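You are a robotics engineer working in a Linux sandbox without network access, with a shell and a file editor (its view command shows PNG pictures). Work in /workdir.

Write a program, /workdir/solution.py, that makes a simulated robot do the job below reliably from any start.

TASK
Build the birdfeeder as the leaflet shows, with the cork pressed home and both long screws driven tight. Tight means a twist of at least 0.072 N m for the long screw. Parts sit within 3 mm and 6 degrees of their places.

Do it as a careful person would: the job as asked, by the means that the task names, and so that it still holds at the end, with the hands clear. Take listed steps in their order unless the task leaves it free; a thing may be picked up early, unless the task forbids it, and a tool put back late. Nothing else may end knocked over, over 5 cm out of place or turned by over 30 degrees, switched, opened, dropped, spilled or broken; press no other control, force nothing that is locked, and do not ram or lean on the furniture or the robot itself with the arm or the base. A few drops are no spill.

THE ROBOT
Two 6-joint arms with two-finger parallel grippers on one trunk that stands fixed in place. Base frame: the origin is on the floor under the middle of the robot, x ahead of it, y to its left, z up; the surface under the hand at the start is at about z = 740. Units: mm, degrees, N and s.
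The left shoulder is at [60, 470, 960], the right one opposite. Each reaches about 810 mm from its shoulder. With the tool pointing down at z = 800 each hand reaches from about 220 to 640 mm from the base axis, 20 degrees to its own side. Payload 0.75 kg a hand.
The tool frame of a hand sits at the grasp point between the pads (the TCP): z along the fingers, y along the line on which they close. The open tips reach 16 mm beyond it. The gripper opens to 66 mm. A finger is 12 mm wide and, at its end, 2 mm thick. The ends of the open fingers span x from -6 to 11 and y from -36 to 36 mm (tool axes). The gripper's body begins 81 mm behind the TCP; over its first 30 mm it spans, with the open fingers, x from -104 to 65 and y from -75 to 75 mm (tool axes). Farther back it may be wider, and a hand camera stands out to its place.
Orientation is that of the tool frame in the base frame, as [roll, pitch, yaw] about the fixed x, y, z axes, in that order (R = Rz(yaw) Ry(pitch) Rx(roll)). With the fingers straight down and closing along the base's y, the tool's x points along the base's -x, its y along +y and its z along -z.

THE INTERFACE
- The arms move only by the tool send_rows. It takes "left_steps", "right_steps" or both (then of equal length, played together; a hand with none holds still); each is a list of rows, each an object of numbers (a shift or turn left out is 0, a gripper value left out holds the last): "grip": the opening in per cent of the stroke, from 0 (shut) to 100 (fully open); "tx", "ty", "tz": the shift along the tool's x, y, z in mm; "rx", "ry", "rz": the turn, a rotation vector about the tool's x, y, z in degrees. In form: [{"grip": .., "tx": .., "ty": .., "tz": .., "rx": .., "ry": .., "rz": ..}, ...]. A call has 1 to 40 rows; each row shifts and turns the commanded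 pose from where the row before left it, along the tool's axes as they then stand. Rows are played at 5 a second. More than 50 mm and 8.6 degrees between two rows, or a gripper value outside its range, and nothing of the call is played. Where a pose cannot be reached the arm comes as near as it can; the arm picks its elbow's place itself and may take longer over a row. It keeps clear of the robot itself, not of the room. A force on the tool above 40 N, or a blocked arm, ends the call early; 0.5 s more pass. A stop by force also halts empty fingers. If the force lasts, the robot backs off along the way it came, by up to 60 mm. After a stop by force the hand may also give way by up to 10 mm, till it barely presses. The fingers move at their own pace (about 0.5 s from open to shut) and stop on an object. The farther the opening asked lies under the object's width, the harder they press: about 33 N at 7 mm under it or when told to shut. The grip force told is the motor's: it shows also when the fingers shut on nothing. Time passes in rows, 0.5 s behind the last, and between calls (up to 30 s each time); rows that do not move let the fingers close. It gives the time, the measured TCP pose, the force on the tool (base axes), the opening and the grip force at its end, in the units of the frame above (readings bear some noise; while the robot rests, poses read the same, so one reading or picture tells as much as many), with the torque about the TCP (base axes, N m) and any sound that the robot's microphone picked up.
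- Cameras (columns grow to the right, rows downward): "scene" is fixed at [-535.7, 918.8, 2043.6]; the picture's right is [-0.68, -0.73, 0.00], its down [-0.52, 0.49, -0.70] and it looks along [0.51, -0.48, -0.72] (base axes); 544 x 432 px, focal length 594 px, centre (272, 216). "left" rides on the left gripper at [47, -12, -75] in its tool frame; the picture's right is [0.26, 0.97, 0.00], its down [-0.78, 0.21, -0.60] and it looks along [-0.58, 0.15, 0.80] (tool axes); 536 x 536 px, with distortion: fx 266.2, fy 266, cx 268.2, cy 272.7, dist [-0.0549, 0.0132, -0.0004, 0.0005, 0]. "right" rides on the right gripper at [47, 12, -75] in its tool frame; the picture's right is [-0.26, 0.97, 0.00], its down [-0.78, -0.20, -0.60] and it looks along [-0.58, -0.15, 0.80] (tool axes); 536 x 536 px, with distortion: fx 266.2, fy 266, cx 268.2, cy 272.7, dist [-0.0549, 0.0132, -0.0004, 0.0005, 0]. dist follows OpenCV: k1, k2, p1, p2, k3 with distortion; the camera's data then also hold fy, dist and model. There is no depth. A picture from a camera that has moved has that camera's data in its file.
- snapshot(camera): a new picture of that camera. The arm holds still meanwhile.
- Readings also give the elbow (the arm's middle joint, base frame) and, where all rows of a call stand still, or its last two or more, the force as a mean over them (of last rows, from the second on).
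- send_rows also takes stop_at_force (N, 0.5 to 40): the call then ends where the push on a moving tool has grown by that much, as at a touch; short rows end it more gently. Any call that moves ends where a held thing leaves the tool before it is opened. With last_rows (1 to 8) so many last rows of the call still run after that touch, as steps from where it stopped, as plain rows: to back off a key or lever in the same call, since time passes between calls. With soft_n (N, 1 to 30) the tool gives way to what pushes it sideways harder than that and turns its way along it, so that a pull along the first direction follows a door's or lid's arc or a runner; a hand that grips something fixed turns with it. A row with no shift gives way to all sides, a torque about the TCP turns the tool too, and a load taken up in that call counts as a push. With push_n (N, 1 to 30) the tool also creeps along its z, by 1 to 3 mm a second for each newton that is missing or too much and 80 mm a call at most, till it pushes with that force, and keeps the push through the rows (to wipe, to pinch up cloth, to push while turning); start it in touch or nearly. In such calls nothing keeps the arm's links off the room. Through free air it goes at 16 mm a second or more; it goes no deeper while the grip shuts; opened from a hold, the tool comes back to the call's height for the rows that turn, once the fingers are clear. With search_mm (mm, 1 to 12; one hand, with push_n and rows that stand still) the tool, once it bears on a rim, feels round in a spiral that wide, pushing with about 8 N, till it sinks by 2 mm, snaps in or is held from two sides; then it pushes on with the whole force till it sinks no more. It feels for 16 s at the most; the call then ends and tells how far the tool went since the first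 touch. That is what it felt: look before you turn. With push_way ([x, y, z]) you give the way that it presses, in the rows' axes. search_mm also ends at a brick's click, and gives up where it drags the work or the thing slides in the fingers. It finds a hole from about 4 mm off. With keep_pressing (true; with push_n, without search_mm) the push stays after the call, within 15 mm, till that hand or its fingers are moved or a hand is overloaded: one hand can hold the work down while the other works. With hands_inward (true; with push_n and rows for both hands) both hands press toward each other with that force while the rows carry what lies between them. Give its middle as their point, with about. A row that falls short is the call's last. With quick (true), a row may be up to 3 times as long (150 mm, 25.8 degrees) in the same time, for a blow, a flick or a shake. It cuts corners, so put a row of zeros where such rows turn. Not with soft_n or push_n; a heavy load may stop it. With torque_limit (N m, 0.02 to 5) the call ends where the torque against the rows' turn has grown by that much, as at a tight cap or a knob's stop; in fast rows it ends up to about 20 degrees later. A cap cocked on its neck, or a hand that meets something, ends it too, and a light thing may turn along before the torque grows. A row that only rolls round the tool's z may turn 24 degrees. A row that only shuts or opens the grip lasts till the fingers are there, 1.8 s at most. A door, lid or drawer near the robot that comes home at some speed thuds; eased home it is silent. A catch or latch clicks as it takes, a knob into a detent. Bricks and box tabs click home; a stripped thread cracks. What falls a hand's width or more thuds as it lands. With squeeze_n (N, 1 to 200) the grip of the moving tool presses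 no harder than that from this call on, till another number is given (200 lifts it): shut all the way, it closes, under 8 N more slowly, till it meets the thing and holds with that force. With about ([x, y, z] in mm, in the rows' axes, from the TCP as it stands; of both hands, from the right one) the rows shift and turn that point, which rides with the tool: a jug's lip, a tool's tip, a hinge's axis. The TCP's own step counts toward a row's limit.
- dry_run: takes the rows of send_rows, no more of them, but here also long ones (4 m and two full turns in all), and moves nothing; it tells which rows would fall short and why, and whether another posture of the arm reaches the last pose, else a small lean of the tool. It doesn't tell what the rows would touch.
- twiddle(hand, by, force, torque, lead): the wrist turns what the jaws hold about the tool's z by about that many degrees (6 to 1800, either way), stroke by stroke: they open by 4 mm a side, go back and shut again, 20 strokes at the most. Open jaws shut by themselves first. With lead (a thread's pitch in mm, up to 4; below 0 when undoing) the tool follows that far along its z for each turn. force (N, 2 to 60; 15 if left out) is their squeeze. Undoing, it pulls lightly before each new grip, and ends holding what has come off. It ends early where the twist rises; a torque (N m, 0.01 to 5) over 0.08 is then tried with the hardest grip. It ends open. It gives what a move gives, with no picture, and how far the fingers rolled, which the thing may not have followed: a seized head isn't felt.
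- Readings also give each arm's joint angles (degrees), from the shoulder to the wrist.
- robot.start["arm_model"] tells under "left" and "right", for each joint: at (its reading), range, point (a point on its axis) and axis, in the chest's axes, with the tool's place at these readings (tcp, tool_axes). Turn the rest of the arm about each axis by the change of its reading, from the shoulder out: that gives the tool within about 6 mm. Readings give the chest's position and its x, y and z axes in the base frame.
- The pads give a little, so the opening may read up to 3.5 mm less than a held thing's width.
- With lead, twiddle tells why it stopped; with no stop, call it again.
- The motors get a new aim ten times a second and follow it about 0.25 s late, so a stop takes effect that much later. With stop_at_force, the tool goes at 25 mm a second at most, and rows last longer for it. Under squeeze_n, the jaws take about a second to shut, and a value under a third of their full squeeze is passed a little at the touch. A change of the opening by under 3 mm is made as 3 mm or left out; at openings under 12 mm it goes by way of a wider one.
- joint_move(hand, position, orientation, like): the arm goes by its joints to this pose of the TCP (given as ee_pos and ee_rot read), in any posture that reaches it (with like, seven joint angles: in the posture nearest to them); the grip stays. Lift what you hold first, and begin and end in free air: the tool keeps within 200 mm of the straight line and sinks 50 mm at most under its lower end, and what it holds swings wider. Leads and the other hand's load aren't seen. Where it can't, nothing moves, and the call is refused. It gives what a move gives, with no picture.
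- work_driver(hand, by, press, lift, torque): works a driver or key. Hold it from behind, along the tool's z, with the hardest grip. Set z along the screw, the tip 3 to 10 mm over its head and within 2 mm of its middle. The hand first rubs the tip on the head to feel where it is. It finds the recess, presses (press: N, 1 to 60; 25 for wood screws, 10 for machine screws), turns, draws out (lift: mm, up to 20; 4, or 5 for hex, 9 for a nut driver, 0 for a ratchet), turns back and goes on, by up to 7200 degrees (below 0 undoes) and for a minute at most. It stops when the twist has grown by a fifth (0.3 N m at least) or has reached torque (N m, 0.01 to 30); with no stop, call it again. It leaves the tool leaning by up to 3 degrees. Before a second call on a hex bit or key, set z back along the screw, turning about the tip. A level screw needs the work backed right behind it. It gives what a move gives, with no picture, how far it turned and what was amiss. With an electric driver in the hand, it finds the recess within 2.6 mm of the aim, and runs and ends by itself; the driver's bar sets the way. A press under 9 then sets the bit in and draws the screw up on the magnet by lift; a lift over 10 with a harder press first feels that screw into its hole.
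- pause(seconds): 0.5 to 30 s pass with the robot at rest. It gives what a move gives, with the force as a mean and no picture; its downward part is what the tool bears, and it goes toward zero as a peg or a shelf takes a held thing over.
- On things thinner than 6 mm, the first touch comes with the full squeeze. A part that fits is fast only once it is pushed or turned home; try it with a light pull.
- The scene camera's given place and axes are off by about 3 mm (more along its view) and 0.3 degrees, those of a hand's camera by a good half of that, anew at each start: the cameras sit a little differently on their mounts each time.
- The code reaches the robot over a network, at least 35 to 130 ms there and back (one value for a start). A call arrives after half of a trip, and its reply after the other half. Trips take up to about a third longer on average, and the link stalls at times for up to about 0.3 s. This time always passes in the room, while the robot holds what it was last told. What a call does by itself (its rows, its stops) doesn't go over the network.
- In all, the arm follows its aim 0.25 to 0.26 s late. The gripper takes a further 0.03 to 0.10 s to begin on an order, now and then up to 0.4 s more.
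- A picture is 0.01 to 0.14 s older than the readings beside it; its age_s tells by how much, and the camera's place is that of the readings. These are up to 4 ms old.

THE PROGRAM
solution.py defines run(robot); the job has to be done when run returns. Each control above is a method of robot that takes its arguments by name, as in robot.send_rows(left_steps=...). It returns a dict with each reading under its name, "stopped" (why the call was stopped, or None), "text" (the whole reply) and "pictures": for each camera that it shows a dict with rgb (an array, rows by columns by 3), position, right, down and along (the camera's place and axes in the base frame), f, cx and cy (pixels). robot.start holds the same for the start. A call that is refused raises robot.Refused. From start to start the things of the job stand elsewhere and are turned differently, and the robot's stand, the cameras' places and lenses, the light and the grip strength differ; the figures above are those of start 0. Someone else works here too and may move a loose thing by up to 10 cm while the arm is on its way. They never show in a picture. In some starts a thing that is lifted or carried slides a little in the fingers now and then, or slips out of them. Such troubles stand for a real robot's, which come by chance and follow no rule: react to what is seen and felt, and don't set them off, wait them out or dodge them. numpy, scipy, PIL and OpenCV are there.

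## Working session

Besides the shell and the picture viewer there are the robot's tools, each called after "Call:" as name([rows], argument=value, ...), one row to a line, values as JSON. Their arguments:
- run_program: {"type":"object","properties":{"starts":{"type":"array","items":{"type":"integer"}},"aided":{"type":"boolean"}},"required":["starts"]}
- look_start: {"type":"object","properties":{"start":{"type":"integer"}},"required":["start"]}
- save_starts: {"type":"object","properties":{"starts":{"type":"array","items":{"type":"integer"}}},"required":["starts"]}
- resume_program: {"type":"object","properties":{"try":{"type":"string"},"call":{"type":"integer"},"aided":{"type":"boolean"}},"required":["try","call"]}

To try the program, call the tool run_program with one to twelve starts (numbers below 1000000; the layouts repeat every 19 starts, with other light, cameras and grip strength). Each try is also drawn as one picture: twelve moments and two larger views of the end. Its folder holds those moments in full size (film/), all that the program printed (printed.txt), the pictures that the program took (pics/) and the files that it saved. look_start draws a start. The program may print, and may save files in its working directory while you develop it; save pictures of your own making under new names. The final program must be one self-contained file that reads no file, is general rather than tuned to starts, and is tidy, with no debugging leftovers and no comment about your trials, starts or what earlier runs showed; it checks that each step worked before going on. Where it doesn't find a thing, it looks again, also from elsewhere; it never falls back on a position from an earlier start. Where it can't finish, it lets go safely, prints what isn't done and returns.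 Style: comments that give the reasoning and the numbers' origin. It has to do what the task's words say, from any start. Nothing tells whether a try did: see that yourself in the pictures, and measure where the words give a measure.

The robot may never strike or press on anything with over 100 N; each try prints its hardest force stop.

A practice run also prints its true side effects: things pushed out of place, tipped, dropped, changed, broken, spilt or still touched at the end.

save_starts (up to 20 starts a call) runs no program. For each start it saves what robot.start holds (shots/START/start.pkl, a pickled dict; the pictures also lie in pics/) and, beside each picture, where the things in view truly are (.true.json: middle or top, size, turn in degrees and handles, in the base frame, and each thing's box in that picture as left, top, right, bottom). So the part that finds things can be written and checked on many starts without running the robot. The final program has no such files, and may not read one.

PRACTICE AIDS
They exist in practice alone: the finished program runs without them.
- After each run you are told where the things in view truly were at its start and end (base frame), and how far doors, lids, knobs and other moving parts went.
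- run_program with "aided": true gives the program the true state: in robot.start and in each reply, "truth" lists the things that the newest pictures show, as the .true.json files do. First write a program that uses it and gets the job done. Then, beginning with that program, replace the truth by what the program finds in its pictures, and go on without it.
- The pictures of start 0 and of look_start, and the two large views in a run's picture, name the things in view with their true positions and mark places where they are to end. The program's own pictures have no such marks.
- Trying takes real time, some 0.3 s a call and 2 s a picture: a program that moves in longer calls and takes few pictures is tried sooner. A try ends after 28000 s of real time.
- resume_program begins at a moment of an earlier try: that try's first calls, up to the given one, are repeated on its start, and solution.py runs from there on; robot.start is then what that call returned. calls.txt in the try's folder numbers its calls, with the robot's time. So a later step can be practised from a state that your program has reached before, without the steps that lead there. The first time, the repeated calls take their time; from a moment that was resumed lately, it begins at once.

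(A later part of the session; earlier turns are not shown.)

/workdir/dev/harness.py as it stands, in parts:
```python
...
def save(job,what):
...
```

View /workdir/tmp/pre0.png

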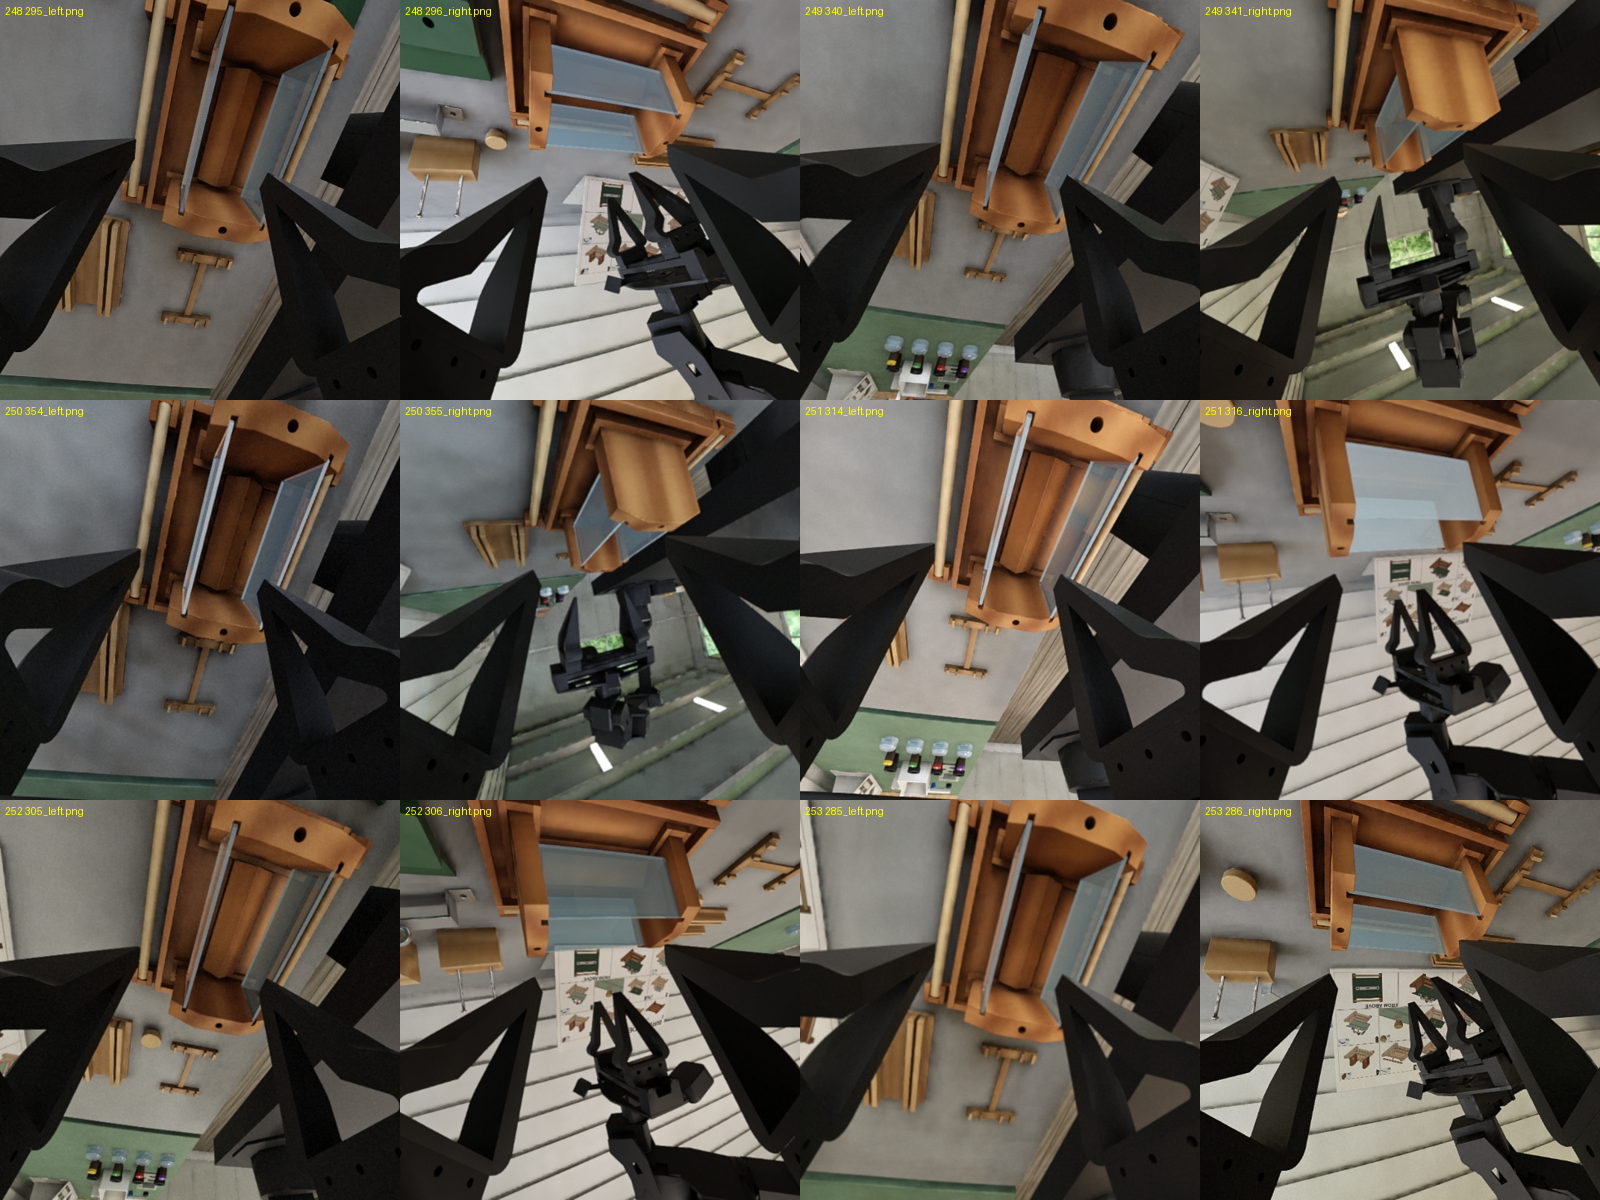

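View /workdir/tmp/pre1.png

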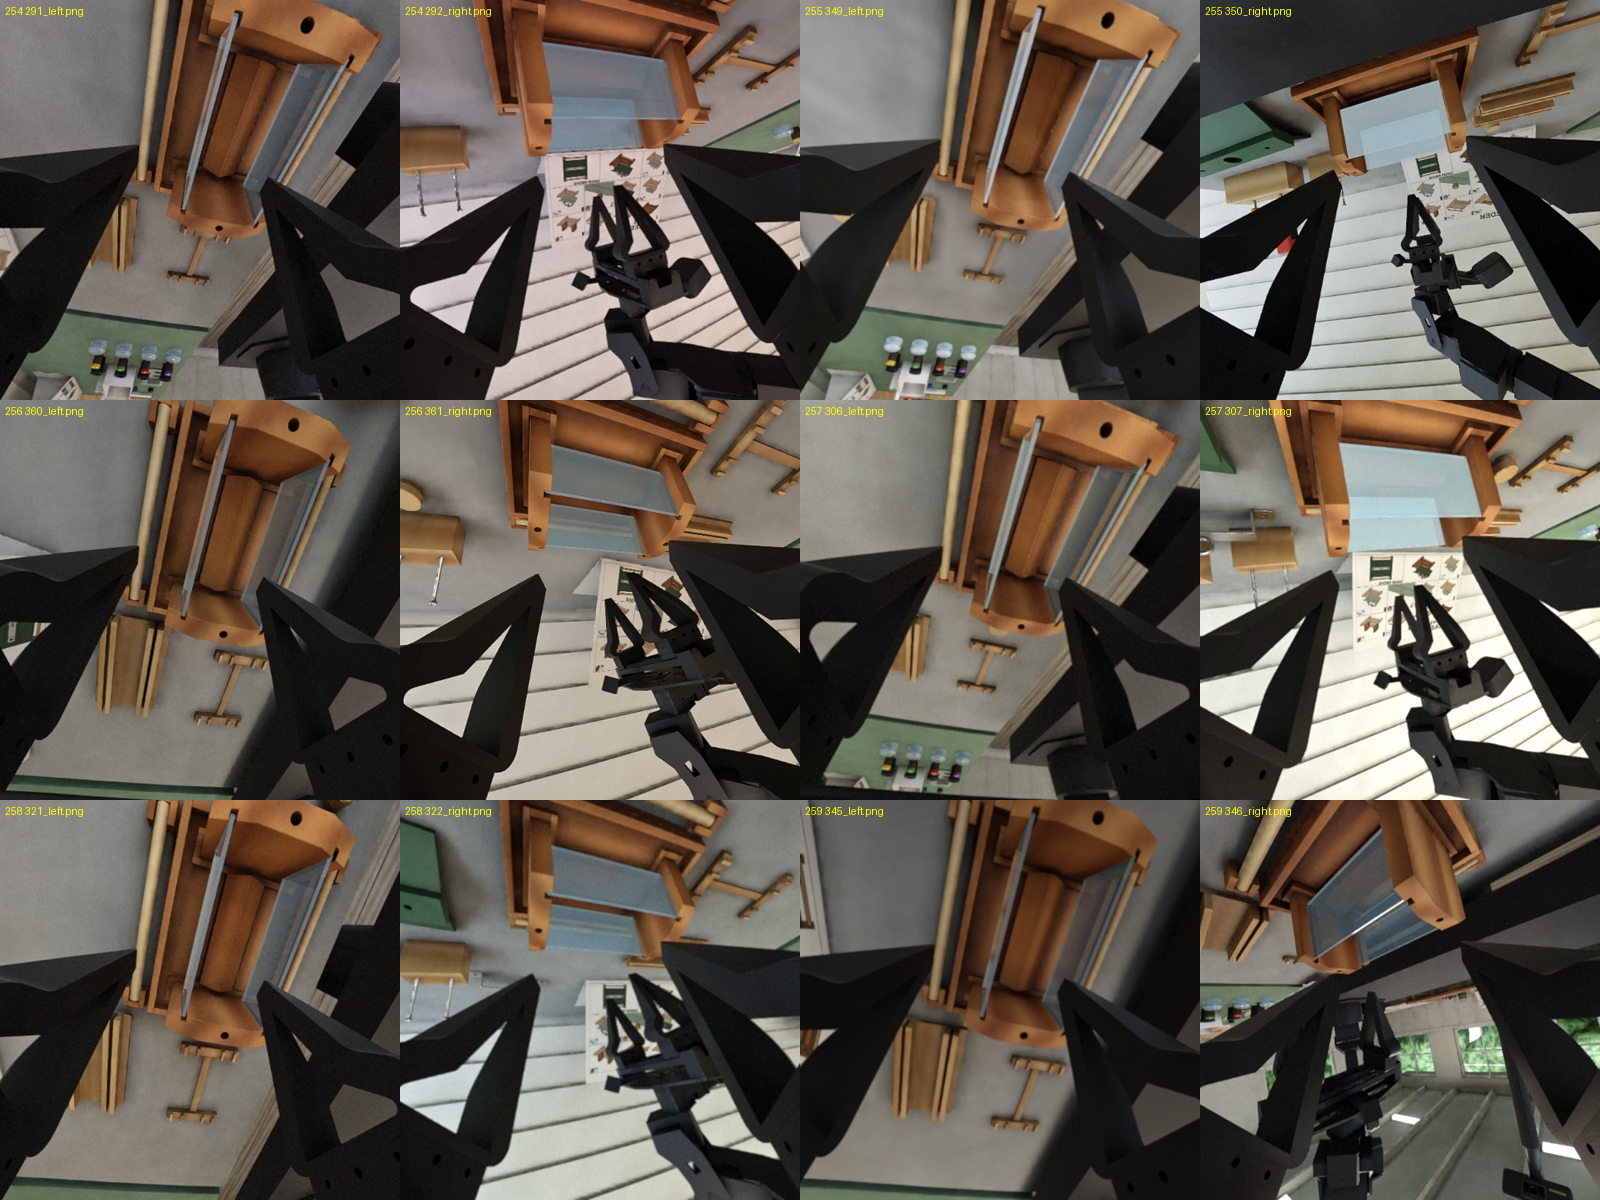

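```bash
cd /workdir; python - <<'E'
import glob,os
from PIL import Image, ImageDraw
r='runs/075_start255'
pics=sorted(glob.glob(r+'/pics/*_left.png')+glob.glob(r+'/pics/*_right.png'))
sel=pics[16:64]; S=200
im=Image.new('RGB',(S*8,S*6))
for k,p in enumerate(sel):
    a=Image.open(p).convert('RGB').resize((S,S)); ImageDraw.Draw(a).text((5,5),os.path.basename(p),fill='yellow'); im.paste(a,(S*(k%8),S*(k//8)))
im.save('tmp/a.png')
E
```

```text
(no output)
```

View /workdir/tmp/a.png

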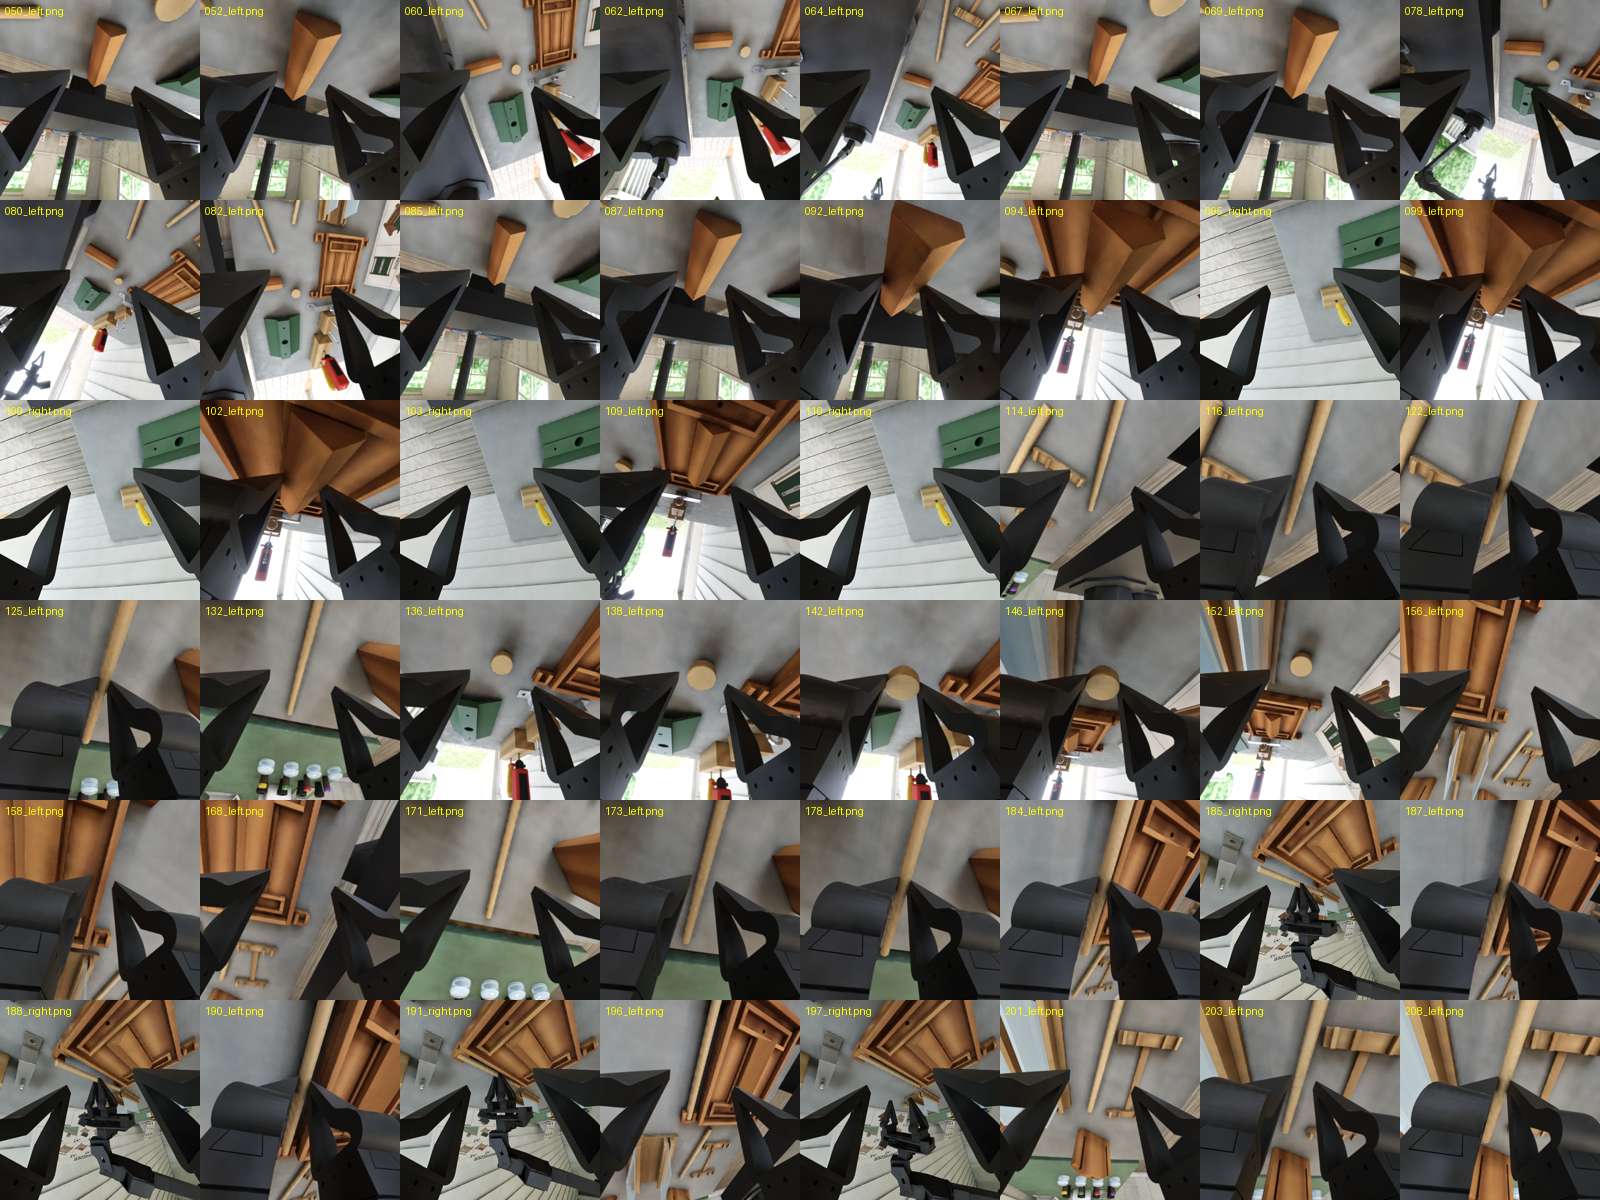

